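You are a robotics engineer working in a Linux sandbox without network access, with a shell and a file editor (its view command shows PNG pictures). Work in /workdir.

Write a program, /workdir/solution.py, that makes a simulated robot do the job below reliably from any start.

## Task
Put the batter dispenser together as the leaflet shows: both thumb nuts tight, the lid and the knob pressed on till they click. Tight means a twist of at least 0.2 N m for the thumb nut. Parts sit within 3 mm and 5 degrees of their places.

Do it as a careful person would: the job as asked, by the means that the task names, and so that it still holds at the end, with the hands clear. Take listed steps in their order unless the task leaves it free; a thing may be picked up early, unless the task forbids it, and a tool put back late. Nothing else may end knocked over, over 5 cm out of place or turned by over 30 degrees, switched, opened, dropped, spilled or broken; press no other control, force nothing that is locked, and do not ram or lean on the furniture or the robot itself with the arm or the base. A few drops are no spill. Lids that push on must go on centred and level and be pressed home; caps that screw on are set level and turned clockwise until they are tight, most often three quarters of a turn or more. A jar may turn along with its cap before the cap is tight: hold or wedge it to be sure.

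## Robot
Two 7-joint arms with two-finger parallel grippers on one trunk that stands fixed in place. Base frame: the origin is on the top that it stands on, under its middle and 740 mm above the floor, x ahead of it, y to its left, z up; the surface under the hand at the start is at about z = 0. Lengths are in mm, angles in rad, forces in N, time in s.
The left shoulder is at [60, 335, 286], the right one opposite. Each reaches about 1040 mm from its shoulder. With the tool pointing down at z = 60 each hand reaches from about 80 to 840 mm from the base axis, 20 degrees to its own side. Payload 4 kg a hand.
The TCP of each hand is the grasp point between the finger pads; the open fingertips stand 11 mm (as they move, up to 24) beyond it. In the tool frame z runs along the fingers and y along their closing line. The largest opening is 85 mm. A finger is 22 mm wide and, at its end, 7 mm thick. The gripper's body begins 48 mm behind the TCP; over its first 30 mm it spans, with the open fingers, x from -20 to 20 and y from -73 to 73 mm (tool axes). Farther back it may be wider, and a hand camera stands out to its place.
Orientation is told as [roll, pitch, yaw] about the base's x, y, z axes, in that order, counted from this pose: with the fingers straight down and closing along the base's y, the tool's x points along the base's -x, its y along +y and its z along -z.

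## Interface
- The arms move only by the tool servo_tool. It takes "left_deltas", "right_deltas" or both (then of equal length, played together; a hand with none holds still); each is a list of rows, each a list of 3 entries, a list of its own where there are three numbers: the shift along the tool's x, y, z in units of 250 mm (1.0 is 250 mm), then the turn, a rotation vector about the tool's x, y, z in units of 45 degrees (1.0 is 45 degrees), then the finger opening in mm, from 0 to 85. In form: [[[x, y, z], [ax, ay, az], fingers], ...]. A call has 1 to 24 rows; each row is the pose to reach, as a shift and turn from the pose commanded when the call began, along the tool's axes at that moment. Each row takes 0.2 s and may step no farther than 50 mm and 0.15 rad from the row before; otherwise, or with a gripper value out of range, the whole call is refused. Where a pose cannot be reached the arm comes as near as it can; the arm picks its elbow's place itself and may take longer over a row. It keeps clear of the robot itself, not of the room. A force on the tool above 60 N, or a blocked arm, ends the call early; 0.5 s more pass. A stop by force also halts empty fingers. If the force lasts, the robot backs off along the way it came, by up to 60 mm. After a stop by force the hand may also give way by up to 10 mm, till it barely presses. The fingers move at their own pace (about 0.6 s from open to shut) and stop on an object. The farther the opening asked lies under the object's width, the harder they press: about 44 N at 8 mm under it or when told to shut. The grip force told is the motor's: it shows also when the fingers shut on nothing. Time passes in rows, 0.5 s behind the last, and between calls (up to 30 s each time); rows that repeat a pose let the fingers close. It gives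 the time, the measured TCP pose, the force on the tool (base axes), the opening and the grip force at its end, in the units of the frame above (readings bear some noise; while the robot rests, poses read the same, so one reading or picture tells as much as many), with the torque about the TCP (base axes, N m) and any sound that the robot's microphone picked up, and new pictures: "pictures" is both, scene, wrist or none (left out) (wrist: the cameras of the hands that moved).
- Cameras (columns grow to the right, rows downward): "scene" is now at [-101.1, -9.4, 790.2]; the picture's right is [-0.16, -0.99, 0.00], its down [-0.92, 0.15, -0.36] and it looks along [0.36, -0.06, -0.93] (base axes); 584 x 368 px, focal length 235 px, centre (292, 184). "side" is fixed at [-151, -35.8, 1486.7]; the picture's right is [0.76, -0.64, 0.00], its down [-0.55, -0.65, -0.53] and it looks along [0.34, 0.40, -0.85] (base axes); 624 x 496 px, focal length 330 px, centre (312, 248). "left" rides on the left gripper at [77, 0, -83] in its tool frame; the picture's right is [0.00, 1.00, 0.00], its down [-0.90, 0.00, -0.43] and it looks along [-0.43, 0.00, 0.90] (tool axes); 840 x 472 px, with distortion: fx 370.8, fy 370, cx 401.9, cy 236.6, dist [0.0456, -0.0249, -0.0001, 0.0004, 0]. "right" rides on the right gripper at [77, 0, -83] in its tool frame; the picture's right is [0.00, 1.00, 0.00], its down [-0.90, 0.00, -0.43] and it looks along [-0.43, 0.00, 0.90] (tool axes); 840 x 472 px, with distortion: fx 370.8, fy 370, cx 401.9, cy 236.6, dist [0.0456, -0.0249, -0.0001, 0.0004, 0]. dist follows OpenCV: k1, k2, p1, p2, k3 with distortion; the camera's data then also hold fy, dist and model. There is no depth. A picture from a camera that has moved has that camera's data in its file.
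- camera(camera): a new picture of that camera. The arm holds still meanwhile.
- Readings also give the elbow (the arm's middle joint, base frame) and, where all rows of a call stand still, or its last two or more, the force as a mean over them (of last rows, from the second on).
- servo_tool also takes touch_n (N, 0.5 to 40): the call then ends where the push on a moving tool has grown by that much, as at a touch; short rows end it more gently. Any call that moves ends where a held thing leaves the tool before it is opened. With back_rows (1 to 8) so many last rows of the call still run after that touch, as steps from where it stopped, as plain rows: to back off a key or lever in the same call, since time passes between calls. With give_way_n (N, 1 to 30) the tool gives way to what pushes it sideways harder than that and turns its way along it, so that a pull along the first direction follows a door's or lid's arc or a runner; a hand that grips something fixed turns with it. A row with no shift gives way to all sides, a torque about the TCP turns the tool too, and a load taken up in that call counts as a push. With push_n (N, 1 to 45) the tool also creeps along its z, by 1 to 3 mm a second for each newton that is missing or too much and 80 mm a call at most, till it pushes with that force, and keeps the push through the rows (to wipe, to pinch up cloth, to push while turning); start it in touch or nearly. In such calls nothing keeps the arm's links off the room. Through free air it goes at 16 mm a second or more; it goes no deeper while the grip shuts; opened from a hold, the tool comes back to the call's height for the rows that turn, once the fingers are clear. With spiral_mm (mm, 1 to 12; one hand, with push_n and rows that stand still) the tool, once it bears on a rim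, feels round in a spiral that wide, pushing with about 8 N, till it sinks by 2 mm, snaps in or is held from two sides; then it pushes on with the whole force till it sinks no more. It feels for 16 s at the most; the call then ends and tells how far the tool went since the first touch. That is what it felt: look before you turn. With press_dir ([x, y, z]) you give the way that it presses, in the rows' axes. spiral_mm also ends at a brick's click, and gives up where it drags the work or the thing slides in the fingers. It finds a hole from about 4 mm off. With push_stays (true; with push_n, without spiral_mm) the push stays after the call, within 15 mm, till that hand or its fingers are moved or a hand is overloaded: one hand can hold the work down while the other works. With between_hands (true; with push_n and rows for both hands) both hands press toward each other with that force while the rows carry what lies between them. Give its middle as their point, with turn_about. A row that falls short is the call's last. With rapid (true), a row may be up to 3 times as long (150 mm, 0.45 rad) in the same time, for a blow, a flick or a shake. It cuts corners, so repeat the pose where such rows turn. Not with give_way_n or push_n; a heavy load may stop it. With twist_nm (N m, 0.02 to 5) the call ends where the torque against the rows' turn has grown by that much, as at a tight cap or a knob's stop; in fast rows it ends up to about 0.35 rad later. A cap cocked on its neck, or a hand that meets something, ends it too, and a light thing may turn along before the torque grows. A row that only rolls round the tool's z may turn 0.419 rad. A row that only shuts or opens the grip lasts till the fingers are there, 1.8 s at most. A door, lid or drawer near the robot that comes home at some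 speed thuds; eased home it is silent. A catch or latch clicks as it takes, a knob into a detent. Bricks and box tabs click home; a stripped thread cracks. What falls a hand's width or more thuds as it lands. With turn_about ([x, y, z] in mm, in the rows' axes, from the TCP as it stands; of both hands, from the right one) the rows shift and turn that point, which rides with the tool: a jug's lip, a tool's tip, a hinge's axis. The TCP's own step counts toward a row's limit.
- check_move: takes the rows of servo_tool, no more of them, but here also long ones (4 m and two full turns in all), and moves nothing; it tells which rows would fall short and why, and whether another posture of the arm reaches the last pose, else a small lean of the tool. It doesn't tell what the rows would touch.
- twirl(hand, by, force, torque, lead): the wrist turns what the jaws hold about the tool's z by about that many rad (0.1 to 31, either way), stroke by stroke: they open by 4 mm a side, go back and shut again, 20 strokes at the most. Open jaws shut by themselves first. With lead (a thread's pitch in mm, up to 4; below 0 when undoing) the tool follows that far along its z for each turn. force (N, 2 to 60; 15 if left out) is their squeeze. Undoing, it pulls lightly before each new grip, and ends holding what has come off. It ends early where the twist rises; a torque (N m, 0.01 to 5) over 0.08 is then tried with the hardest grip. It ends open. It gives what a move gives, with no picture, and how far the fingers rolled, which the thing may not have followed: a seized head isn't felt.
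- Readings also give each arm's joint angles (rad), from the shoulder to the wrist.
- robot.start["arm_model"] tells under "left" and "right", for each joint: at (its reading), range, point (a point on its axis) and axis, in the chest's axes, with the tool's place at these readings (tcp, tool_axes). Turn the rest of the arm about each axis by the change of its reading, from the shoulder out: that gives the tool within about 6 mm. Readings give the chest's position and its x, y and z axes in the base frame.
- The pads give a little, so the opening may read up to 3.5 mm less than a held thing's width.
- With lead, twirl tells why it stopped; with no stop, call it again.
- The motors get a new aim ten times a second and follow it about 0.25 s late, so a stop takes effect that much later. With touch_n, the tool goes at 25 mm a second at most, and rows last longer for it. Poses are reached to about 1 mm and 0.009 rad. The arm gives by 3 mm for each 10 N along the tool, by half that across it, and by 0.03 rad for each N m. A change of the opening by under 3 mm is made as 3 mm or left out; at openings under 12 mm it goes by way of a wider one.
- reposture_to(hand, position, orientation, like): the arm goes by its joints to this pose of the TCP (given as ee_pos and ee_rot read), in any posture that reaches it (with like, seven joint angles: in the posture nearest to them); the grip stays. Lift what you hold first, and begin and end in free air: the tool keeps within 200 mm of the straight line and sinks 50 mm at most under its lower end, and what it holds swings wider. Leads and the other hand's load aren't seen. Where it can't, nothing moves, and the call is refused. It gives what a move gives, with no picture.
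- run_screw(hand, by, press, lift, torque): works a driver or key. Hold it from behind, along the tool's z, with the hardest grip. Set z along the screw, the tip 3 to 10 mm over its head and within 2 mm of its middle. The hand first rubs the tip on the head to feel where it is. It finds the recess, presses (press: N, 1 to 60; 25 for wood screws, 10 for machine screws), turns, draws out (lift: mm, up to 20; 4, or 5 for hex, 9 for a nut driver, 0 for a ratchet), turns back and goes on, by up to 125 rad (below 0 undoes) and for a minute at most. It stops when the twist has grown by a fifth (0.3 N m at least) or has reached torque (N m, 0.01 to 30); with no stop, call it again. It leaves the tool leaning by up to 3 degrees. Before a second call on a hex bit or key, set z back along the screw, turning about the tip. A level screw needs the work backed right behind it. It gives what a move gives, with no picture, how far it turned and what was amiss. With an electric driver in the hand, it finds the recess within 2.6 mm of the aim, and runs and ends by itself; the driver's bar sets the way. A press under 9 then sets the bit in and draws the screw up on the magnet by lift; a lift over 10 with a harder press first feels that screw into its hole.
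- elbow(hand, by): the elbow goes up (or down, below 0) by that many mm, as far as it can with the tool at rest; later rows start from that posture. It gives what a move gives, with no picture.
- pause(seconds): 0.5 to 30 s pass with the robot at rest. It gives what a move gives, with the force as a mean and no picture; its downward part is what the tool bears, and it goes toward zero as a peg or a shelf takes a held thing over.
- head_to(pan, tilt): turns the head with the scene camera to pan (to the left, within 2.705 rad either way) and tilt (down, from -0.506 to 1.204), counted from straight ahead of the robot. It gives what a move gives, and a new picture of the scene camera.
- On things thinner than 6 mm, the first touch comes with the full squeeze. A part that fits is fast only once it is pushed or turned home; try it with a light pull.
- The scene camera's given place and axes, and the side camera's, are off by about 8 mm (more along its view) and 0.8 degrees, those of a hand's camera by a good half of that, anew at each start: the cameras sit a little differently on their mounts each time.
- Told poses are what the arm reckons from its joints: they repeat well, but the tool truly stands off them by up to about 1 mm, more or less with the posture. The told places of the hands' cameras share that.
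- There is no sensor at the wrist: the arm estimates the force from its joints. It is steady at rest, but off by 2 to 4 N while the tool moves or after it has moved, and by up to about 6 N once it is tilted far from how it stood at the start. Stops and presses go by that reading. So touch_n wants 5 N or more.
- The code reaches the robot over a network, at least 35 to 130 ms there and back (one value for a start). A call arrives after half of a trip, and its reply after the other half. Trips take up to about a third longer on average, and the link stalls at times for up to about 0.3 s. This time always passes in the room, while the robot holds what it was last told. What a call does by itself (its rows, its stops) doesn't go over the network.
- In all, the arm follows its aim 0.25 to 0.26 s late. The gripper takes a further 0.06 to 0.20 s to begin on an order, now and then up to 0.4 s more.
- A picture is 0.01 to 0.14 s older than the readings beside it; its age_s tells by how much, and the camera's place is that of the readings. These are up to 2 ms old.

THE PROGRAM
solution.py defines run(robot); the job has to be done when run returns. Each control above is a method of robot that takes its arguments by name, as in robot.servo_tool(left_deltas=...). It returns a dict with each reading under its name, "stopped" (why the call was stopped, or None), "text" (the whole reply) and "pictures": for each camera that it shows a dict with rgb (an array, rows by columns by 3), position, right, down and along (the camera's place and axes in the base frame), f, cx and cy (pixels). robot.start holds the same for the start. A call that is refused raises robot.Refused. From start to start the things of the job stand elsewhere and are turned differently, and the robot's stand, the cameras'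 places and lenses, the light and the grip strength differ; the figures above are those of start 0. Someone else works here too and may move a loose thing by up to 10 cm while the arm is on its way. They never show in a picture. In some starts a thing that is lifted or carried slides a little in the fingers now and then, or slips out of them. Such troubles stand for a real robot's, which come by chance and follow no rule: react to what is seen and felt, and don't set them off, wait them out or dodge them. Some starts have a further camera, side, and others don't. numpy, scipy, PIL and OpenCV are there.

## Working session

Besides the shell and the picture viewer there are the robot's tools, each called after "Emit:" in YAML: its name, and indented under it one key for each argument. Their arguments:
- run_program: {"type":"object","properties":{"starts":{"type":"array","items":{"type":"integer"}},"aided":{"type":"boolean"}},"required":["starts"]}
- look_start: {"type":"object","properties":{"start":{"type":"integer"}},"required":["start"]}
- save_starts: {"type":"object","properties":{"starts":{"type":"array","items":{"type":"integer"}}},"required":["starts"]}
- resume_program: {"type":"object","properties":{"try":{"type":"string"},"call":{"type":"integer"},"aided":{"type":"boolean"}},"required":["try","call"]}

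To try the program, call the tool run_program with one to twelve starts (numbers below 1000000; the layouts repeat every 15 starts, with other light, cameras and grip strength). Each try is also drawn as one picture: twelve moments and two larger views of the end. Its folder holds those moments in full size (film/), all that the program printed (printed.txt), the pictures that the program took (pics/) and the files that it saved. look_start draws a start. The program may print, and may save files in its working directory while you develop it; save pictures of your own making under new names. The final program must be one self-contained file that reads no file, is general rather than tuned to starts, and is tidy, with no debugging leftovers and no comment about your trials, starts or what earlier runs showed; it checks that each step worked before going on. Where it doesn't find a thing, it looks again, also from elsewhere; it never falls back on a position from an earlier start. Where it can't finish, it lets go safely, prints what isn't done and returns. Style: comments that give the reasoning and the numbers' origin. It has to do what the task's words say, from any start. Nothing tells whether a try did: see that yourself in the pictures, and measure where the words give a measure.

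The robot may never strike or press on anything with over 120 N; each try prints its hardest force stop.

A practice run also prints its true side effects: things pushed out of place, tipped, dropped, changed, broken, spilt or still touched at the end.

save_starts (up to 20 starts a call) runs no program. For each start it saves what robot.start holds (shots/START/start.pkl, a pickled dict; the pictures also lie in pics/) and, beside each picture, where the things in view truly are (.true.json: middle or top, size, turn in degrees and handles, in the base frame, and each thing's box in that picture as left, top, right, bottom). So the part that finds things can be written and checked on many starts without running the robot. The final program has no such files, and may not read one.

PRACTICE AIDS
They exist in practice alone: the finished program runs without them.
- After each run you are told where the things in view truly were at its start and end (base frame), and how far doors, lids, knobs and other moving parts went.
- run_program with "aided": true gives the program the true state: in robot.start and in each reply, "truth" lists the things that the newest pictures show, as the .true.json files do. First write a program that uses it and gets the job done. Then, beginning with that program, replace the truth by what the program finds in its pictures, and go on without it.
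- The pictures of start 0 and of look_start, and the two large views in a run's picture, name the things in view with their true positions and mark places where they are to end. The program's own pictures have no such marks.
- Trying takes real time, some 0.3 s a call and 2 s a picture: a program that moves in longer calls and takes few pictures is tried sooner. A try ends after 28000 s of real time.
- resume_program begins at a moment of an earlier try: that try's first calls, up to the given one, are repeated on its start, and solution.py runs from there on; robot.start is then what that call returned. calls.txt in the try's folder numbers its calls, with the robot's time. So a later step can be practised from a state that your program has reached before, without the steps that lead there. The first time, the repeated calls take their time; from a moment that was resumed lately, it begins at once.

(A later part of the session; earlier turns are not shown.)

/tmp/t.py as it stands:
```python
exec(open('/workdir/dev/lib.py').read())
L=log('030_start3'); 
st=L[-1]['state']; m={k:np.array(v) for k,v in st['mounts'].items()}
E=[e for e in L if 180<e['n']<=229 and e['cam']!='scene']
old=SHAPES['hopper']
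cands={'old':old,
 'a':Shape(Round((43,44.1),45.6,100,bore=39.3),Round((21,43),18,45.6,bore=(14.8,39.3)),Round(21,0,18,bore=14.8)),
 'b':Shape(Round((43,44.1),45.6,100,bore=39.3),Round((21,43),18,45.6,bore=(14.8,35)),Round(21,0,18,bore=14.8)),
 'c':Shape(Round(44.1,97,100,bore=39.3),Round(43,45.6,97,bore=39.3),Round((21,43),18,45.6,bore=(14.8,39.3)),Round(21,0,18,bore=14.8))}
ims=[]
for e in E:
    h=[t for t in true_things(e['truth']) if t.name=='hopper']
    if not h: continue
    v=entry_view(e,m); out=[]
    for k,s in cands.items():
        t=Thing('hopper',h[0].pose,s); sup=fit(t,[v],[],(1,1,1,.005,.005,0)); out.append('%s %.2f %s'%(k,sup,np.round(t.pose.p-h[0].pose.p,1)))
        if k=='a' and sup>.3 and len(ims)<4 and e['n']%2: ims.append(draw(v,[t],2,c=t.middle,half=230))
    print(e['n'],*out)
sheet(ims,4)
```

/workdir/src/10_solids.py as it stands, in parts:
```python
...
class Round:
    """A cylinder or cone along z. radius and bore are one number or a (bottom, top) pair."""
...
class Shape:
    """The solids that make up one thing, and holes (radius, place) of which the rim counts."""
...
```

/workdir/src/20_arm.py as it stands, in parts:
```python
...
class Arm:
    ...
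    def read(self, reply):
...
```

View /workdir/pics/m.png

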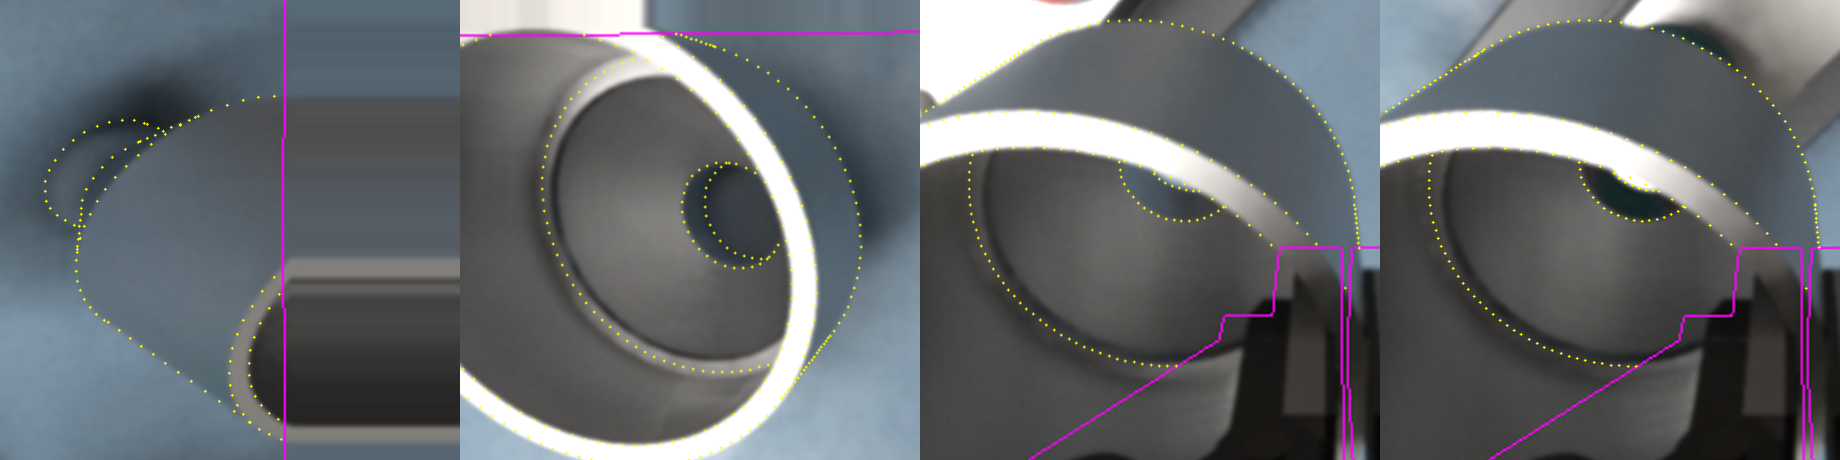

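```bash
cd /workdir && python - <<'EOF'
s=open('/tmp/t.py').read()
i=s.index(" 'a':"); j=s.index("ims=[]")
s=s[:i]+""" 'a':Shape(Round((43,44.1),45.6,100,bore=39.3),Round(39.3,18,50,bore=(14.8,35)),Round((21,43),18,45.6,bore=(14.8,39)),Round(21,0,18,bore=14.8)),
 'b':Shape(Round((43,44.1),45.6,100,bore=39.3),Round((20,39.3),18,50,bore=(14.8,35)),Round((21,43),18,45.6,bore=(19,39)),Round(21,0,18,bore=14.8))}
"""+s[j:]
exec(s.replace("k=='a'","k=='b'"))
EOF
```

```text
181 old 0.33 [ 0.5 -0.3  0.2] a 0.57 [-0.6 -0.6  0.4] b 0.63 [-0.6 -0.5  0.4]
182 old 0.56 [-0.2  0.   0.3] a 0.69 [-0.6 -0.2  0.1] b 0.74 [-0.5 -0.2  0.1]
184 old 0.75 [-0.4 -0.1 -0.1] a 0.74 [-0.3 -0.2 -0.1] b 0.67 [-0.2 -0.5  0. ]
185 old 0.60 [-0.  -0.2 -0.6] a 0.68 [-0.3 -0.3 -0.4] b 0.72 [-0.3 -0.3 -0.4]
186 old 0.58 [-0.1  0.2 -0.4] a 0.67 [-0.1 -0.2 -0.4] b 0.71 [-0.1 -0.2 -0.3]
193 old 0.53 [-0.  -0.2 -0.1] a 0.63 [-0.2 -0.6  0.1] b 0.69 [-0.3 -0.6  0.1]
194 old 0.54 [0.2 0.3 0.4] a 0.63 [-0.2 -0.3  0.8] b 0.69 [-0.2 -0.3  0.8]
197 old 0.51 [-0.6  0.5  0.1] a 0.61 [-0.7 -0.   0.4] b 0.67 [-0.7 -0.   0.4]
206 old 0.72 [-0.8 -0.  -0.4] a 0.71 [-0.7 -0.1 -0.4] b 0.66 [-0.4 -0.1 -0.3]
207 old 0.62 [-0.5  0.7 -0.7] a 0.69 [-0.6  0.5 -0.6] b 0.70 [-0.6  0.4 -0.5]
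212 old 0.00 [0. 0. 0.] a 0.00 [0. 0. 0.] b 0.00 [0. 0. 0.]
213 old 0.00 [0. 0. 0.] a 0.00 [0. 0. 0.] b 0.00 [0. 0. 0.]
214 old 0.00 [0. 0. 0.] a 0.00 [0. 0. 0.] b 0.00 [0. 0. 0.]
224 old 0.58 [-0.5  0.3 -0.6] a 0.57 [-0.5  0.4 -0.7] b 0.54 [-0.5  0.1 -0.4]
225 old 0.59 [-1.2  0.1 -0.6] a 0.64 [-0.8  0.4 -0.3] b 0.62 [-0.8  0.4 -0.3]
229 old 0.36 [-0.8  1.2 -0.5] a 0.40 [-0.8  0.7 -0.1] b 0.43 [-0.7  0.7 -0.1]
```

```bash
cd /workdir && wc -l src/*.py dev/*.py dev/*.sh && cat src/00_head.py src/10_solids.py src/15_shapes.py
```

```text
   103 src/00_head.py
   160 src/10_solids.py
    69 src/15_shapes.py
   154 src/20_arm.py
   124 src/30_view.py
   148 src/35_fit.py
   164 src/40_find.py
   160 src/45_plan.py
   197 src/50_bench.py
   188 src/55_hands.py
   282 src/60_job.py
    14 src/70_run.py
    78 dev/base0.py
    81 dev/base1.py
    13 dev/crop.py
    48 dev/dry.py
    29 dev/exp1.py
    31 dev/exp2.py
    36 dev/exp3.py
    40 dev/exp4.py
    22 dev/exp5.py
    16 dev/exp6.py
    36 dev/exp7.py
    21 dev/kin.py
    21 dev/layouts.py
    64 dev/lib.py
    59 dev/main.py
    86 dev/meas.py
    11 dev/mont.py
    41 dev/rec.py
     5 dev/resume.py
     9 dev/show.py
     9 dev/sub.py
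     8 dev/survey.py
     1 dev/build.sh
     2 dev/d.sh
     1 dev/dry.sh
     1 dev/pr.sh
  2532 total
from contextlib import suppress
from copy import copy
from functools import lru_cache
from itertools import product
from typing import NamedTuple

import cv2
import numpy as np
from scipy.spatial.transform import Rotation

UP = np.array([0.0, 0.0, 1.0])


# ---------------------------------------------------------------- poses

def wrap(angle, period=2 * np.pi):
    """The angle brought into half a period either side of zero."""
    return (angle + period / 2) % period - period / 2


def turn(rotvec):
    return Rotation.from_rotvec(rotvec).as_matrix()


def rotvec_of(matrix):
    return Rotation.from_matrix(matrix).as_rotvec()


def about_y(angle):
    c, s = np.cos(angle), np.sin(angle)
    return np.array([[c, 0, s], [0, 1, 0], [-s, 0, c]])


def about_z(angle):
    c, s = np.cos(angle), np.sin(angle)
    return np.array([[c, -s, 0], [s, c, 0], [0, 0, 1]])


def unit(vectors):
    return vectors / (np.linalg.norm(vectors, axis=-1, keepdims=True) + 1e-12)


def heading(vector):
    return float(np.arctan2(vector[1], vector[0]))


def level(angle):
    """The level unit vector with this heading."""
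    return np.array([np.cos(angle), np.sin(angle), 0.0])


def apart(a, b):
    """The distance of two poses as seen from above."""
    return float(np.hypot(*(a.p - b.p)[:2]))


class Pose:
    """A place p and axes R (as columns) in some frame."""

    def __init__(self, p=(0, 0, 0), R=np.eye(3)):
        self.p, self.R = np.array(p, float), np.array(R, float)

    def __mul__(self, other):
        return Pose(self.R @ other.p + self.p, self.R @ other.R)

    def inverse(self):
        return Pose(-self.R.T @ self.p, self.R.T)

    def outer(self, points):
        return np.asarray(points) @ self.R.T + self.p

    def inner(self, points):
        return (np.asarray(points) - self.p) @ self.R

    def shifted(self, shift):
        return Pose(self.p + shift, self.R)

    def raised(self, height):
        return self.shifted(UP * height)

    def turned(self, rotvec, about=None):
        about = self.p if about is None else about
        return Pose(turn(rotvec) @ (self.p - about) + about, turn(rotvec) @ self.R)

    @property
    def yaw(self):
        """Heading of the x axis, read off y so that it also holds for a tool that leans."""
        return heading(self.R[:, 1]) - np.pi / 2

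    @property
    def tilt(self):
        return float(np.arccos(np.clip(self.R[2, 2], -1, 1)))


def at(x=0.0, y=0.0, z=0.0, yaw=0.0):
    return Pose((x, y, z), about_z(yaw))


def toward(start, end):
    """The pose at start whose z axis points at end."""
    axis = unit(np.subtract(end, start))
    across = np.cross(UP, axis)
    return Pose(start, turn(unit(across) * np.arccos(axis[2])))


# ---------------------------------------------------------------- shapes

def box_distance(*excess):
    """Signed distance from a box, given how far a point lies beyond each pair of faces."""
    outside = np.sqrt(sum(np.maximum(e, 0) ** 2 for e in excess))
    return outside + np.minimum(np.maximum.reduce(excess), 0)


def grid_of(*axes):
    """All combinations of the values, one to a row."""
    return np.stack(np.meshgrid(*axes, indexing="ij"), -1).reshape(-1, len(axes))


def line_samples(a, b, spacing):
    """Points along a line, each with the line's direction."""
    count = max(1, int(np.linalg.norm(b - a) / spacing))
    shares = (np.arange(count)[:, None] + 0.5) / count
    return np.hstack([a + shares * (b - a), np.tile(unit(b - a), (count, 1))])


def circle_samples(radius, z, spacing):
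    angle = np.linspace(0, 2 * np.pi, max(12, int(2 * np.pi * radius / spacing)), endpoint=False)
    c, s, zero = np.cos(angle), np.sin(angle), np.zeros_like(angle)
    return np.c_[radius * c, radius * s, z + zero, -s, c, zero]


class Round:
    """A cylinder or cone along z. radius and bore are one number or a (bottom, top) pair."""

    def __init__(self, radius, z0, z1, bore=0.0, place=Pose()):
        self.radius, self.bore = np.broadcast_to(radius, 2), np.broadcast_to(bore, 2)
        self.z, self.place = (z0, z1), place

    def distance(self, points):
        x, y, z = np.moveaxis(points, -1, 0)
        rho = np.hypot(x, y)
        radial = rho - np.interp(z, self.z, self.radius)
        if self.bore.any():
            radial = np.maximum(radial, np.interp(z, self.z, self.bore) - rho)
        return box_distance(radial, np.maximum(self.z[0] - z, z - self.z[1]))

    def edges(self, eye, spacing):
        found = [circle_samples(r, z, spacing)
                 for radii in (self.radius, self.bore) for r, z in zip(radii, self.z) if r > 0]
        # The outline of the mantle lies where the line of sight grazes it.
        slope = (self.radius[1] - self.radius[0]) / (self.z[1] - self.z[0])
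        graze = (self.radius[0] + slope * (eye[2] - self.z[0])) / (np.hypot(*eye[:2]) + 1e-6)
        for side in (-1, 1) if abs(graze) < 1 else ():
            out = level(heading(eye) + side * np.arccos(graze))
            ends = [out * r + UP * z for r, z in zip(self.radius, self.z)]
            found.append(line_samples(*ends, spacing))
        return found

    def corners(self):
        return np.vstack([circle_samples(r, z, 8)[:, :3] for r, z in zip(self.radius, self.z)])

    def skin(self, spacing):
        heights = np.linspace(*self.z, int((self.z[1] - self.z[0]) / spacing) + 2)
        return np.vstack([circle_samples(np.interp(z, self.z, self.radius), z, spacing)[:, :3]
                          for z in heights])


class Box:
    """A box about the z axis; with a wall it is a frame, open above and below."""

    def __init__(self, length, width, z0, z1, wall=0.0, place=Pose()):
        self.half, self.middle = np.array([length, width, z1 - z0]) / 2, UP * (z0 + z1) / 2
        self.wall, self.place = wall, place

    def distance(self, points):
        x, y, z = np.moveaxis(np.abs(points - self.middle) - self.half, -1, 0)
        if self.wall:
            return np.maximum(box_distance(x, y, z), -np.maximum(x, y) - self.wall)
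        return box_distance(x, y, z)

    def edges(self, eye, spacing):
        top, foot = np.split(self.corners(), 2)
        loops = [top, foot]
        if self.wall:
            loops.append(top - np.sign(top) * (self.wall, self.wall, 0))
        found = [line_samples(loop[i - 1], loop[i], spacing) for loop in loops for i in range(4)]
        return found + [line_samples(a, b, spacing) for a, b in zip(foot, top)]

    def corners(self):
        signs = [(x, y, z) for z in (1, -1) for x, y in ((1, 1), (-1, 1), (-1, -1), (1, -1))]
        return self.middle + signs * self.half

    def skin(self, spacing):
        signs = grid_of(*[np.linspace(-1, 1, int(2 * half / spacing) + 2) for half in self.half])
        return self.middle + signs[np.abs(signs).max(1) == 1] * self.half


class Shape:
    """The solids that make up one thing, and holes (radius, place) of which the rim counts."""

    def __init__(self, *solids, holes=()):
        self.solids, self.holes = solids, holes
        self.corners = np.vstack([solid.place.outer(solid.corners()) for solid in solids])
        self.middle = (self.corners.min(0) + self.corners.max(0)) / 2
        self.radius = np.linalg.norm(self.corners - self.middle, axis=1).max()

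    def distance(self, points):
        return np.minimum.reduce([s.distance(s.place.inner(points)) for s in self.solids])

    @lru_cache(maxsize=64)
    def skin(self, spacing):
        """Points all over the outside, at most spacing apart."""
        return np.vstack([solid.place.outer(solid.skin(spacing)) for solid in self.solids])

    def edges(self, eye, spacing):
        """Points on the edges seen from eye, hidden or not, and the edges' directions."""
        found = [(s.place, np.vstack(s.edges(s.place.inner(eye), spacing))) for s in self.solids]
        found += [(place, circle_samples(radius, 0, spacing)) for radius, place in self.holes]
        return (np.vstack([place.outer(rows[:, :3]) for place, rows in found]),
                np.vstack([rows[:, 3:] @ place.R.T for place, rows in found]))


def joined(things):
    """The things as one shape, in the frame of the first."""
    solids = []
    for thing in things:
        for solid in map(copy, thing.shape.solids):
            solid.place = things[0].pose.inverse() * thing.pose * solid.place
            solids.append(solid)
    return Shape(*solids)


class Thing:
    """A shape at a pose."""

    def __init__(self, name, pose=None, shape=None):
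        self.name, self.pose, self.shape = name, pose, shape or SHAPES[name]
        self.loose = not shape and name != "leaflet"  # small, and not yet built in

    @property
    def middle(self):
        return self.pose.outer(self.shape.middle)

    @property
    def top(self):
        return self.pose.outer(self.shape.corners)[:, 2].max()

    def distance(self, points):
        return self.shape.distance(self.pose.inner(points))

    def placed(self, pose):
        """A like thing at another pose."""
        twin = copy(self)
        twin.pose = pose
        return twin

    @property
    def bottom(self):
        return self.pose.outer(self.shape.corners)[:, 2].min()

    def nudge(self, step):
        """Shift by the first three numbers and turn about the middle by the last three."""
        self.pose = self.pose.turned(step[3:], self.middle).shifted(step[:3])


# All sizes are in mm, measured by fitting edges in close pictures and by closing the fingers
# on the parts. Each shape stands as it sits in the dispenser, with z = 0 at its bottom.
STUD_X = 82.0
SHAPES = {
    "stand": Shape(
        Box(208.6, 128, 0, 15.7), Box(118, 65, 15.7, 18.5, wall=2),
        *[Round(radius, z0, z1, place=at(x)) for x in (-STUD_X, STUD_X)
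          for radius, z0, z1 in ((8.8, 15.7, 78), (3.2, 78, 94.6))]),
    "tray": Shape(Box(109, 57, 0, 18, wall=2.1), Box(106, 54, 0.5, 4)),
    "grid": Shape(Box(100, 48, 0, 14),
                  *[Box(13.5, 18.5, 14, 28, place=at(x)) for x in (-43, 43)]),
    "bridge": Shape(Box(200, 54, 0, 8),
                    holes=[(16, at(z=8)), (4.2, at(-STUD_X, z=8)), (4.2, at(STUD_X, z=8))]),
    "nut": Shape(Round(12.15, 5.5, 18, bore=4.2), Round(8.1, 0, 5.5, bore=4.2)),
    "nozzle": Shape(Round((6, 15), 0, 18), Round(15, 18, 26), Round(24, 26, 36),
                    Round(14, 36, 54), Round((14, 12.3), 54, 60), holes=[(9.4, at(z=60))]),
    "ring": Shape(Round(21, 0, 8, bore=14.4)),
    "hopper": Shape(Round(44.1, 50, 100, bore=39.3),
                    Round((21.1, 44.1), 24.4, 50, bore=(14.8, 35)),
                    Round(21.1, 0, 24.4, bore=14.8)),
    "strainer": Shape(Round(38.75, 0, 4), Round(9.6, 4, 28), holes=[(6.5, at(z=28))]),
    "rod": Shape(Round(3.5, 0, 140), Round((3.5, 2.2), 140, 144), Round(8, 78, 81.3)),
    "spring": Shape(Round(7.1, 0, 32, bore=5.8)),
    "lid": Shape(Round(38.7, 0, 7.2), Round(45.55, 7.2, 11), Round(15, 11, 33),
                 holes=[(3.95, at(z=33))]),
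    "knob": Shape(Round(8.75, 0, 16), Round(13.85, 16, 25), Round((13.85, 11), 25, 28)),
    "block": Shape(Box(140, 60, 0, 30), holes=[(19, at(-35, z=30))]),
    "rest": Shape(Box(120, 14, 0, 14), *[Box(14, 72, 0, 14, place=at(x)) for x in (-50, 50)]),
    "leaflet": Shape(Box(420, 4, 0, 305, place=toward((0, -94, 0), (0, 58, 264))),
                     Box(420, 193, 0, 3)),
}

# The robot's own parts that stand on the table: the head's mast and both arms' columns.
TRUNK = Shape(
    Round(50, 0, 85), Box(175, 70, 85, 120, place=at(-15)),
    Round(18, 0, 700, place=toward((0, 0, 100), (-110, 0, 790))),
    *[Round(50, 0, 335, place=at(60, y)) for y in (-330, 330)])


def finger_reach(gap):
    """How far the fingertips stand beyond the TCP: 11 mm open, 24 mm shut, on a 57 mm link."""
    return min(24.0, np.sqrt(57.05 ** 2 - (gap / 2 - 5) ** 2) - 32)


@lru_cache(maxsize=None)
def finger_shape(gap):
    """Both fingers with their links, in the tool's frame."""
    tip, solids = finger_reach(gap), []

    def link(side, width, thick, *ends):
        start, end = np.array([(0, side * y, z) for y, z in ends])
        return Box(width, thick, 0, np.linalg.norm(end - start), place=toward(start, end))

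    for side in (-1, 1):
        pad, knuckle = gap / 2, (gap / 2 + 24, tip - 52)
        solids += [link(side, 22, 7, (pad + 3.5, tip - 37.5), (pad + 3.5, tip)),
                   link(side, 22, 14, (pad + 7, tip - 50), (pad + 7, tip - 19)),
                   link(side, 27, 15, (knuckle[0] + 4, tip - 56), (pad + 8, tip - 33)),
                   link(side, 39, 12, (13, -77), (pad + 9, tip - 42)),
                   link(side, 27, 16, (56 + gap / 12, -66 - gap / 4), knuckle)]
    return Shape(*solids)


# The rest of the hand up to the wrist, in the tool's frame: palm, flange, camera and fittings.
HAND_BODY = Shape(
    Box(60, 90, -100, -62), Round(47, -340, -95), Box(55, 46, -120, -70, place=at(82)),
    Box(40, 46, -135, -85, place=at(-55)), Box(45, 95, -185, -140, place=at(62)))
```

```bash
cd /workdir && cat src/20_arm.py src/30_view.py
```

```text
# ---------------------------------------------------------------- one arm

class Trouble(Exception):
    """A step went otherwise than planned; the job looks afresh and tries it again."""


class Stuck(Exception):
    """The job can't go on."""


class Slipped(Trouble):
    """The part is no longer between the fingers."""


FINGERS_DOWN = np.diag([-1.0, 1.0, -1.0])

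# Link lengths and the shoulder's place, from robot.start["arm_model"] at zero angles.
UPPER_ARM, FOREARM, HAND = 420.8, 314.3, 309.5
SHOULDER = np.array([60.0, 330.0, 285.8])
# Its joint ranges, less about 0.15 rad so that straight moves have room left.
JOINT_LOW = np.array([-2.9, -2.05, -2.9, 0.3, -2.9, -1.9, -2.85])
JOINT_HIGH = np.array([2.9, 2.05, 2.9, 2.4, 2.9, 1.9, 2.85])


def tool_axes(yaw, lean=0.0):
    """Fingers down with the camera facing along yaw; lean swings them to the camera's side."""
    return about_z(yaw) @ about_y(lean) @ FINGERS_DOWN


class Arm:
    """One arm: its last readings, its kinematics and its moves."""

    def __init__(self, robot, side):
        self.robot, self.side = robot, side
        self.mirror = 1 if side == "left" else -1
        self.shoulder = SHOULDER * (1, self.mirror, 1)
        self.mount = np.zeros(6)  # how far the camera sits off its told place: shift and turn
        self.load = self.carry = None  # the thing that it holds, and its pose in the tool's frame
        self.clicked = False  # whether a click has been heard since this was last cleared
        self.read(robot.start)
        self.asked = min(85.0, self.gap)

    def read(self, reply):
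        told = lambda name: np.array(reply[f"{self.side}_{name}"], float)
        axes = Rotation.from_euler("xyz", told("ee_rot")).as_matrix() @ FINGERS_DOWN
        self.tool = Pose(told("ee_pos"), axes)
        self.joints, self.force = told("joint angles"), told("contact_force")
        self.gap, self.squeeze = float(told("finger_gap")), float(told("grip_force"))
        self.text, self.stopped = reply["text"], reply["stopped"]
        self.clicked |= any(f"heard: {sound}" in self.text for sound in ("snap", "click"))
        if self.load:
            self.load.pose = self.tool * self.carry
            if "left the tool" in self.text or self.gap < 1 or self.squeeze < 0.6:
                raise Slipped("it left the fingers")
        return reply

    def hold(self, thing):
        """Note that the thing, as it stands now, rides with the tool."""
        self.load, self.carry = thing, self.tool.inverse() * thing.pose

    def tool_for(self, pose):
        """The tool's pose that puts the load at this pose."""
        return pose * self.carry.inverse()

    def station(self, swing, radius, height, lean=0.0):
        """A tool pose round the shoulder, with swing counted toward the arm's own side."""
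        way = swing * self.mirror
        return Pose(self.shoulder * (1, 1, 0) + level(way) * radius + UP * height,
                    tool_axes(way + np.pi, lean))

    def posture(self, tool):
        """Joint angles for this tool pose with the elbow straight up, or None if out of reach."""
        wrist = tool.p - HAND * tool.R[:, 2] - self.shoulder
        cosine = (wrist @ wrist - UPPER_ARM ** 2 - FOREARM ** 2) / (2 * UPPER_ARM * FOREARM)
        if abs(cosine) > 1:
            return None
        elbow, swing = np.arccos(cosine), heading(wrist)
        lift = (np.arctan2(np.hypot(*wrist[:2]), wrist[2])
                - np.arctan2(FOREARM * np.sin(elbow), UPPER_ARM + FOREARM * cosine))
        rest = (about_z(swing) @ about_y(lift + elbow)).T @ tool.R @ about_z(np.pi)
        roll = wrap(heading(rest[:, 2]), np.pi)
        rest = about_z(-roll) @ rest
        bend, twist = np.arctan2(rest[0, 2], rest[2, 2]), np.arctan2(rest[1, 0], rest[1, 1])
        m = self.mirror
        joints = np.array([-m * swing, lift, 0, elbow, m * roll, bend, m * twist])
        return joints if ((joints > JOINT_LOW) & (joints < JOINT_HIGH)).all() else None

    def links(self, joints):
        """The elbow, the wrist and the tool's pose at these joint angles."""
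        q, m = joints, self.mirror
        axes = about_z(-m * q[0]) @ about_y(q[1])
        elbow = self.shoulder + UPPER_ARM * axes[:, 2]
        axes = axes @ about_z(m * q[2]) @ about_y(q[3])
        wrist = elbow + FOREARM * axes[:, 2]
        axes = axes @ about_z(m * q[4]) @ about_y(q[5]) @ about_z(m * q[6] + np.pi)
        return elbow, wrist, Pose(wrist + HAND * axes[:, 2], axes)

    def swing_to(self, joints):
        """Go by the joints, which keeps the elbow up and the wrist off its stops."""
        tool = self.links(joints)[2]
        angles = Rotation.from_matrix(tool.R @ FINGERS_DOWN).as_euler("xyz")
        try:
            self.read(self.robot.reposture_to(
                hand=self.side, position=tool.p.tolist(), orientation=angles.tolist(),
                like=joints.tolist()))
        except self.robot.Refused as refusal:
            raise Trouble(f"the {self.side} arm finds no way: {refusal}")
        if np.linalg.norm(self.tool.p - tool.p) > 10:
            raise Trouble(f"the {self.side} arm was stopped on its way")

    def play(self, poses, **options):
        """Run through the poses. Rows count from the measured pose, so errors don't add up."""
        back = self.tool.inverse()
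        steps = [back * pose for pose in poses]
        rows = [[(step.p / 250).tolist(), (rotvec_of(step.R) / (np.pi / 4)).tolist(), self.asked]
                for step in steps]
        return self.read(self.robot.servo_tool(**{f"{self.side}_deltas": rows}, **options))

    def line_to(self, tool, step=30.0, rest=0, **options):
        """Go straight, step mm a row, and rest for so many rows. Returns the last reply."""
        while True:
            shift, spin = tool.p - self.tool.p, rotvec_of(tool.R @ self.tool.R.T)
            count = int(max(np.linalg.norm(shift) / step, np.linalg.norm(spin) / 0.12)) + 1
            shares = np.minimum(np.arange(1, count + rest + 1) / count, 1)[:24]
            reply = self.play([self.tool.turned(spin * k).shifted(shift * k) for k in shares],
                              **options)
            if "out of reach" in self.text:
                raise Trouble(f"the {self.side} arm fell short")
            if self.stopped or count + rest <= 24:
                return reply

    def settle_at(self, tool, within=0.25, **options):
        """Go to the pose and take out the millimetre by which a move misses."""
        for _ in range(4):
            spin = rotvec_of(tool.R @ self.tool.R.T)
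            if max(np.linalg.norm(self.tool.p - tool.p), 50 * np.linalg.norm(spin)) < within:
                return
            if self.line_to(tool, **options)["stopped"]:
                raise Trouble(f"the {self.side} arm met something")

    def jaws(self, gap):
        if gap != self.asked:
            self.asked = float(gap)
            self.play([self.tool])

    def view_from(self, tool):
        """Go straight to the pose and take a picture. It is up to 0.14 s older than the readings,
        so the arm rests first."""
        reply = self.line_to(tool, rest=1, pictures="wrist")
        if self.stopped:
            raise Trouble(f"the {self.side} arm met something")
        return View(reply["pictures"][self.side], self)


# ---------------------------------------------------------------- pictures

# The hand camera's place and its right, down and along axes in the tool's frame, as told.
CAMERA = Pose((77, 0, -83), np.array([[0, 1, 0], [-0.9031, 0, -0.4294], [-0.4294, 0, 0.9031]]).T)


def ramp(value, low, high):
    """0 at low, 1 at high, in either order."""
    return np.clip((value - low) / (high - low), 0, 1)


def colour_layers(rgb):
    """For each colour class, how well each pixel fits it (0 to 1).

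    Colours count against the table's, which is the bluest large area in a picture. That takes
    out the camera's cast and exposure, and a shadow on the table still reads as table.
    """
    red, green, blue = np.moveaxis(np.log(cv2.GaussianBlur(rgb, (0, 0), 0.9) + 6), -1, 0)
    cool, sky, light = green - red, blue - green, (red + green + blue) / 3
    blueness = (cool + sky)[(cool - sky < 0.25) & (light > 4.0)]
    mode = np.percentile(blueness, 97)
    for _ in range(5):
        mode = np.median(blueness[np.abs(blueness - mode) < 0.07])
    table = (np.abs(cool + sky - mode) < 0.05) & (cool - sky < 0.25) & (light > 4.0)
    cool, sky, light = (layer - np.median(layer[table]) for layer in (cool, sky, light))
    plain = ramp(cool, -0.45, -0.33) * ramp(cool, 0.25, 0.15) * ramp(sky, -0.4, -0.28)
    table = ramp(cool + sky, -0.17, -0.08) * ramp(cool, 0.25, 0.15) * ramp(light, -1.1, -0.8)
    return {
        "table": table,
        "teal": ramp(cool - sky, 0.15, 0.3) * ramp(cool, 0.05, 0.2),
        "red": ramp(cool - sky, -0.25, -0.5) * ramp(cool, -0.4, -0.6),
        "wood": ramp(sky, -0.25, -0.4) * ramp(cool - sky, -0.4, -0.25),
        "black": plain * (1 - table) * ramp(light, -0.15, -0.45),
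        "white": plain * (1 - table) * ramp(light, -0.45, -0.1),
        "grey": plain * (1 - table),
    }


def in_sight(eye, points, things):
    """Which points these things don't hide from the eye."""
    shown, rays, steps = np.ones(len(points), bool), unit(eye - points), np.linspace(1, 8, 60)
    for thing in things:
        miss = np.linalg.norm(np.cross(thing.middle - points, rays), axis=1)
        test = np.flatnonzero(shown & (miss < thing.shape.radius))
        if len(test):
            # Walk along each line of sight; longer steps need a wider berth, or thin walls
            # would be stepped over.
            walk = points[test, None] + rays[test, None] * np.cumsum(steps)[:, None]
            inside = thing.distance(walk) < np.maximum(steps / 2 - 1.5, -0.05)
            shown[test[inside.any(1)]] = False
    return shown


class View:
    """A picture, freed of lens distortion, with the pose of its camera."""

    def __init__(self, picture, arm=None):
        axes = np.array([picture["right"], picture["down"], picture["along"]]).T
        self.told = Pose(picture["position"], Rotation.from_matrix(axes).as_matrix())
        self.lens = np.array([[picture["f"], 0, picture["cx"]],
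                              [0, picture.get("fy", picture["f"]), picture["cy"]], [0, 0, 1]])
        self.size = picture["rgb"].shape[1::-1]
        source = cv2.initUndistortRectifyMap(
            self.lens, np.array(picture.get("dist", np.zeros(5)), float), None, self.lens,
            self.size, cv2.CV_32FC1)
        rgb = cv2.remap(picture["rgb"], *source, cv2.INTER_CUBIC,
                        borderMode=cv2.BORDER_REPLICATE).astype(np.float32)
        self.layers = colour_layers(rgb)
        # The root evens out the grain between dark and bright areas.
        self.tone = cv2.GaussianBlur(np.sqrt(rgb + 8), (0, 0), 0.7)
        self.grain = np.median(np.linalg.norm(np.diff(self.tone, axis=1), axis=2))
        free = cv2.remap(np.ones(self.size[::-1], np.uint8), *source, cv2.INTER_NEAREST)
        self.arm, self.mount = arm, arm.mount if arm else np.zeros(6)
        if arm:
            # The told place of a hand camera is steadiest when taken from the TCP's reading.
            self.tool = Pose(arm.tool.p, self.told.R @ CAMERA.R.T)
            self.told = self.tool * CAMERA
            self.blank_shape(free, finger_shape(round(arm.gap)), self.tool)
        # Till the mount is known, the fingers may show 20 pixels from where they are expected.
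        margin = 4 if self.mount.any() or not arm else 20
        self.free = cv2.erode(free, None, iterations=margin).astype(np.float32)
        self.free[:4] = self.free[-4:] = self.free[:, :4] = self.free[:, -4:] = 0
        self.unhidden = self.free.copy()
        self.blank_shape(self.unhidden, TRUNK, Pose())
        self.riders = [copy(arm.load)] if arm and arm.load else []
        for rider in self.riders:
            self.blank_shape(self.unhidden, rider.shape, rider.pose)

    def blank(self, mask, corners):
        """Clear the mask where the hull of these corners stands in the picture."""
        # Lines between the corners stand in for those that lie behind the camera.
        points = np.vstack([np.linspace(corners, np.roll(corners, by, 0), 12).reshape(-1, 3)
                            for by in (1, len(corners) // 2)])
        pixels = self.project(points[self.camera.inner(points)[:, 2] > 10])
        if len(pixels) > 2:
            cv2.fillConvexPoly(mask, cv2.convexHull(pixels.astype(np.int32)), 0)

    def blank_shape(self, mask, shape, pose):
        for solid in shape.solids:
            self.blank(mask, (pose * solid.place).outer(solid.corners()))

    @property
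    def camera(self):
        return self.told * Pose(self.mount[:3], turn(self.mount[3:]))

    def project(self, points):
        seen = self.camera.inner(points) @ self.lens.T
        return seen[..., :2] / np.maximum(seen[..., 2:], 1.0)

    def sample(self, image, pixels):
        """The image's values at the pixels, zero outside it."""
        if not pixels.size:
            return np.zeros(pixels.shape[:-1] + image.shape[2:])
        rows = pixels.reshape(len(pixels), -1, 2).astype(np.float32)
        values = cv2.remap(image, rows, None, cv2.INTER_LINEAR)
        return values.reshape(pixels.shape[:-1] + image.shape[2:])

    def shows(self, points, things):
        """Which points the picture takes in, unhidden by these things."""
        shown = self.sample(self.free, self.project(points)) > 0.5
        shown[shown] = in_sight(self.camera.p, points[shown], things)
        return shown
```

```bash
cd /workdir && cat src/35_fit.py src/40_find.py
```

```text
# ---------------------------------------------------------------- fitting shapes to pictures

class Edges:
    """The edge points of a thing that one view shows, and where the picture has them."""

    def __init__(self, view, thing, others):
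        eye = thing.pose.inner(view.camera.p)
        self.pixel = np.linalg.norm(eye - thing.shape.middle) / view.lens[0, 0]
        points, ways = thing.shape.edges(eye, max(4 * self.pixel, thing.shape.radius / 40))
        shown = in_sight(view.camera.p, thing.pose.outer(points), [thing])
        whole = shown.sum()
        others = others + [rider for rider in view.riders if rider.name != thing.name]
        shown[shown] = view.shows(thing.pose.outer(points[shown]), others)
        self.view, self.thing, self.points, self.ways = view, thing, points[shown], ways[shown]
        self.share = shown.sum() / max(whole, 1) if shown.sum() >= 8 else 0.0

    def lay_out(self):
        """Project the points, and note by how many pixels each moves across its edge per mm
        and per rad of the thing, and of the camera on its mount."""
        view, pose, camera = self.view, self.thing.pose, self.view.camera
        points = pose.outer(self.points)
        self.pixels = view.project(points)
        self.along = unit(view.project(points + 0.1 * self.ways @ pose.R.T) - self.pixels)
        self.normal = self.along[:, ::-1] * (-1, 1)
        shift = np.stack([((view.project(points + 0.1 * axis) - self.pixels) * self.normal).sum(1)
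                          for axis in np.eye(3)], 1) / 0.1
        self.by_thing = np.c_[shift, np.cross(points - self.thing.middle, shift)]
        self.by_mount = -np.c_[shift @ camera.R, np.cross(points - camera.p, shift) @ camera.R]

    def slopes(self, reach):
        """The picture's slope across each edge, in half pixels from -reach to reach."""
        offsets = np.arange(-2 * reach - 1, 2 * reach + 2) / 2
        line = self.pixels[:, None] + self.normal[:, None] * offsets[:, None]
        tone = sum(self.view.sample(self.view.tone, line + k * self.along[:, None])
                   for k in (-1.5, 0, 1.5)) / 3
        free = self.view.sample(self.view.free, line[:, 1:-1])
        return np.linalg.norm(tone[:, 2:] - tone[:, :-2], axis=2) * free

    def peaks(self, reach):
        """For each point, how far off its edge lies (pixels), and how much that counts."""
        self.lay_out()
        slopes = self.slopes(reach + 1)
        left, here, right = slopes[:, :-2], slopes[:, 1:-1], slopes[:, 2:]
        offsets = np.arange(-2 * reach - 1, 2 * reach + 2) / 2
        merit = here * (here >= right) * (here > left) * np.exp(-0.5 * (offsets / reach) ** 2)
        best = np.arange(len(merit)), merit.argmax(1)
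        left, here, right = left[best], here[best], right[best]
        miss = offsets[best[1]] + 0.25 * (left - right) / np.minimum(left - 2 * here + right, -1e-6)
        miss = np.where(merit[best] > 0, miss, reach)
        sharp = ramp(here - 1.5 * self.view.grain, 0, 0.5) * (merit[best] > 0)
        return miss, sharp / (1 + (1.5 * miss / reach) ** 2) ** 2

    def support(self):
        """The share of the points that lie on an edge of the picture."""
        return float(self.peaks(2)[1].mean())


# Steps spread evenly over six dimensions, for the rough search of a fit.
TRIALS = np.vstack([np.zeros(6), np.random.default_rng(0).uniform(-1, 1, (1200, 6))])

# The errors of neighbouring edge points go together, so a whole view counts only as much as
# 25 points that are each good to half a pixel.
VIEW_WEIGHT = 25 / 0.5 ** 2


def fit(thing, views, others, spread, frame=None):
    """Move the thing onto its edges in the views; return the support that it finds (0 to 1).

    spread tells how far it may be off: three shifts (mm) along the axes of frame and three turns
    (rad) about them. Without a frame these are the base's axes through the thing's middle.
    """
    frame = frame or Pose(thing.middle)
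    lever = np.cross(frame.R.T, thing.middle - frame.p).T
    basis = np.block([[frame.R, lever], [np.zeros((3, 3)), frame.R]]) * spread
    moved = np.zeros(6)

    def sightings():
        return [e for e in (Edges(view, thing, others) for view in views) if e.share > 0.1]

    edges = sightings()
    for scale in (1.0, 0.5, 0.2) if edges else ():
        merit = 0
        for e in edges:
            e.lay_out()
            moves = (scale * TRIALS) @ (e.by_thing @ basis).T
            reach = int(min(np.abs(moves).max(), 60)) + 2
            sharp = np.sqrt(ramp(e.slopes(reach) - e.view.grain, 0, 2)).astype(np.float32)
            sharp = cv2.GaussianBlur(sharp, (0, 1), 0.5 + reach / 6)
            columns = np.rint(2 * (moves + reach)).astype(int).clip(0, 4 * reach)
            merit = merit + e.share * sharp[np.arange(len(sharp)), columns].mean(1)
        step = scale * TRIALS[np.argmax(merit * (1 - 0.02 * scale * (TRIALS ** 2).sum(1)))]
        thing.nudge(basis @ step)
        moved += step
    edges = sightings()
    for reach in (3, 2, 2, 2) if edges else ():
        normal, pull = np.eye(6), -moved
        for e in edges:
            miss, weight = e.peaks(reach)
            rows, weight = e.by_thing @ basis, weight * VIEW_WEIGHT * e.share / len(weight)
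            normal, pull = normal + rows.T * weight @ rows, pull + rows.T @ (weight * miss)
        step = np.linalg.solve(normal, pull)
        thing.nudge(basis @ step)
        moved += step
    if not edges:
        return 0.0
    return float(np.average([e.support() for e in edges], weights=[e.share for e in edges]))


def fit_either(thing, views, others, likely, possible, frame=None):
    """Fit within the likely spread, or within the possible one where that gives a clearly other
    pose with clearly more support: more freedom always finds a little more."""
    twin = copy(thing)
    support = fit(thing, views, others, likely, frame)
    rival = fit(twin, views, others, possible, frame)
    corners = thing.shape.corners
    change = np.linalg.norm(twin.pose.outer(corners) - thing.pose.outer(corners), axis=1).max()
    if rival > support + 0.08 and (change > 2 or support < 0.4):
        thing.pose, support = twin.pose, rival
    return support


def calibrate(arms, things, views, others, reaches):
    """Adjust the cameras' mounts and the things' places on the table until all views agree."""
    size = 6 * len(arms) + 3 * len(things)
    # The mounts are told to within about 5 mm and half a degree.
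    prior = np.r_[np.tile([5.0] * 3 + [0.01] * 3, len(arms)), np.tile([10, 10, 0.1], len(things))]
    for count, reach in enumerate(reaches):
        if count % 3 == 0:
            edges = [Edges(view, thing, [t for t in others if t is not thing])
                     for view in views if view.arm in arms for thing in things]
        normal, pull = np.diag(prior ** -2.0), np.zeros(size)
        pull[:6 * len(arms)] = -np.concatenate([arm.mount for arm in arms])
        pull /= prior ** 2
        for e in (e for e in edges if e.share > 0.4):
            miss, weight = e.peaks(reach)
            rows, weight = np.zeros((len(miss), size)), weight * VIEW_WEIGHT * e.share / len(miss)
            first = 6 * arms.index(e.view.arm)
            rows[:, first:first + 6] = e.by_mount
            first = 6 * len(arms) + 3 * things.index(e.thing)
            rows[:, first:first + 3] = e.by_thing[:, [0, 1, 5]]
            normal, pull = normal + rows.T * weight @ rows, pull + rows.T @ (weight * miss)
        step = np.linalg.solve(normal, pull)
        for arm, change in zip(arms, step[:6 * len(arms)].reshape(-1, 6)):
            arm.mount += change
        for thing, (x, y, yaw) in zip(things, step[6 * len(arms):].reshape(-1, 3)):
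            thing.nudge(np.array([x, y, 0, 0, 0, yaw]))


# ---------------------------------------------------------------- finding things on the table

COLOURS = {
    "stand": "grey", "tray": "black", "grid": "white", "bridge": "grey", "nut": "black",
    "nozzle": "teal", "ring": "red", "hopper": "grey", "strainer": "white", "rod": "grey",
    "spring": "grey", "lid": "teal", "knob": "black", "block": "wood", "leaflet": "grey"}
OBLONG = ("stand", "tray", "grid", "bridge", "block", "rest", "leaflet")


def is_round(name, pose):
    """Whether turning the thing about the vertical leaves it looking the same."""
    return name not in OBLONG and abs(pose.R[2, 2]) > 0.98


def rests_of(name):
    """The ways in which the part can lie on a level top: on any side of its outline, seen
    along x, over which its middle of mass stands."""
    shape, rests = SHAPES[name], []
    mass = shape.skin(3).mean(0)[1:]
    outline = cv2.convexHull(shape.corners[:, 1:].astype(np.float32))[:, 0].astype(float)
    for start, end in zip(outline, np.roll(outline, -1, 0)):
        length, way = np.linalg.norm(end - start), unit(end - start)
        if way[1] > -0.01 and length > 6 and -3 < (mass - start) @ way < length + 3:
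            pose = Pose(R=turn((-heading(way), 0, 0)))
            rests.append(pose.raised(-pose.outer(shape.corners)[:, 2].min()))
    return sorted(rests, key=lambda rest: rest.tilt)[:1 if name == "ring" else None]


def disc(centre, radius):
    """A round area, as a polygon."""
    return centre[:2] + circle_samples(radius, 0, radius / 3)[:, :2]


def inside(area, points):
    """How far each point lies inside the polygon."""
    outline = area.astype(np.float32)
    return np.array([cv2.pointPolygonTest(outline, (float(p[0]), float(p[1])), True)
                     for p in points])


class Chart:
    """A grid of square cells over an area, onto which pictures are thrown."""

    def __init__(self, area, border, cell):
        self.corner, self.cell = area.min(0) - border, cell
        self.size = tuple(((area.max(0) + border - self.corner) / cell).astype(int).tolist())

    def mask(self, area):
        outline = ((area - self.corner) / self.cell).astype(np.int32)
        return cv2.fillConvexPoly(np.zeros(self.size[::-1], np.float32), outline, 1)

    def colour(self, views, masks, colour, height):
        """The colour at this height, as the mean of the views that show each cell."""
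        total, count = np.zeros((2, *self.size[::-1]), np.float32)
        for view, mask in zip(views, masks):
            camera = view.camera
            plane = np.c_[(self.cell, 0, 0), (0, self.cell, 0),
                          np.r_[self.corner, height] - camera.p]
            seen, value = (cv2.warpPerspective(image, view.lens @ camera.R.T @ plane, self.size,
                                               flags=cv2.INTER_LINEAR | cv2.WARP_INVERSE_MAP)
                           for image in (mask, view.layers[colour]))
            total, count = total + seen * value, count + seen
        return total / np.maximum(count, 0.5)


def table_outline(view):
    """The table top as a polygon: the rectangle round the large patches of its colour."""
    chart = Chart(disc(np.array([300.0, 0]), 1100), 0, 10)
    top = (chart.colour([view], [view.unhidden], "table", 0) > 0.5).astype(np.uint8)
    _, labels, stats, _ = cv2.connectedComponentsWithStats(cv2.erode(top, None))
    sizes = stats[1:, cv2.CC_STAT_AREA]
    if not len(sizes):
        raise Trouble("the table isn't in view")
    cells = np.argwhere(np.isin(labels, 1 + np.flatnonzero(sizes > 0.05 * sizes.max())))
    return chart.corner + chart.cell * cv2.boxPoints(cv2.minAreaRect(cells[:, ::-1].astype(np.int32)))


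def open_ground(view, table, things):
    """The mask of what the view shows of the table, apart from the things already known."""
    mask = np.ones_like(view.unhidden)
    view.blank(mask, np.vstack([np.c_[table, np.full(len(table), z)] for z in (0, 30)]))
    mask = view.unhidden * (1 - mask)
    for thing in things:
        view.blank_shape(mask, thing.shape, thing.pose)
    return cv2.erode(mask, None, iterations=2)


def candidates(thing, rest, views, masks, area, count):
    """Where in area the thing, lying as rest says, best covers its own colour.

    Each comes with its merit: the colour's mean inside the outline less that just outside.
    """
    name, shape = thing.name, thing.shape
    chart = Chart(area, shape.radius, max(2.0, shape.radius / 30))
    # From above, the outline is that of the widest section.
    rest = rest.shifted(-rest.outer(shape.middle) * (1, 1, 0))
    corners = rest.outer(shape.corners)
    wide = np.hypot(*corners[:, :2].T)
    colour = chart.colour(views, masks, COLOURS[name], corners[wide > 0.97 * wide.max(), 2].max())
    half = int(wide.max() / chart.cell) + 7
    yaws = [0.0] if is_round(name, rest) else np.linspace(0, np.pi, 30, endpoint=False)
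    merits = []
    for yaw in yaws:
        body = np.zeros((2 * half + 1,) * 2, np.float32)
        for solid in shape.solids:
            outline = (at(yaw=yaw) * rest * solid.place).outer(solid.corners())[:, :2]
            outline = np.rint(outline / chart.cell + half).astype(np.int32)
            cv2.fillConvexPoly(body, cv2.convexHull(outline), 1)
        halo = cv2.dilate(body, None, iterations=5) - cv2.dilate(body, None)
        merits.append(cv2.filter2D(colour, -1, body / body.sum() - halo / halo.sum()))
    best, found = np.max(merits, 0) * chart.mask(area), []
    while len(found) < count and best.max() > 0.1:
        row, column = np.unravel_index(best.argmax(), best.shape)
        yaw = yaws[np.argmax([merit[row, column] for merit in merits])]
        x, y = chart.corner + chart.cell * np.array([column, row])
        # An outline doesn't tell a thing's two ends apart, unless they are alike.
        ends = (0, np.pi) if name in ("block", "leaflet") or rest.tilt > 0.2 else (0,)
        found += [(float(best.max()), at(x, y, 0, yaw + end) * rest) for end in ends]
        cv2.circle(best, (int(column), int(row)), int(max(15, wide.max() / 2) / chart.cell), 0, -1)
    return found


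def judge(thing, views, others, reach):
    """Fit the thing in the views that show it best, each by itself; return the mean support."""
    sightings = sorted((Edges(view, thing, others) for view in views),
                       key=lambda e: -e.share ** 2 / e.pixel)
    spin = 0 if is_round(thing.name, thing.pose) else 0.1
    twins, supports = [], []
    for e in sightings[:3]:
        if e.share > 0.3:
            twins.append(copy(thing))
            supports.append(fit(twins[-1], [e.view], others, (reach, reach, 0, 0, 0, spin)))
    if not twins:
        return 0.0
    spin = np.mean([rotvec_of(twin.pose.R @ thing.pose.R.T) for twin in twins], 0)
    thing.nudge(np.r_[np.mean([twin.middle for twin in twins], 0) - thing.middle, spin])
    return float(np.mean(supports))


def overlap(thing, others):
    """How deep the thing would stand in any of the others."""
    points = thing.pose.outer(thing.shape.skin(6))
    return max([0.0] + [-other.distance(points).min() for other in others
                        if np.linalg.norm(other.middle - thing.middle)
                        < other.shape.radius + thing.shape.radius])


def find(sought, rests, views, table, area, others, floor=None):
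    """The likeliest pose of the sought thing in area, and how sure that is (0 to 1).

    floor is the one of the others on which it is looked for, if not on the table.
    """
    masks = [open_ground(view, table, [t for t in others if t is not floor]) for view in views]
    best = (0.0, None)
    for rest in rests:
        for merit, pose in candidates(sought, rest, views, masks, area, 6):
            thing = sought.placed(pose)
            support = judge(thing, views, others, max(8, thing.shape.radius / 9))
            score = support * ramp(merit, 0, 0.3)
            if score > best[0] and overlap(thing, others) < 6:
                best = (score, thing.pose)
    return best
```

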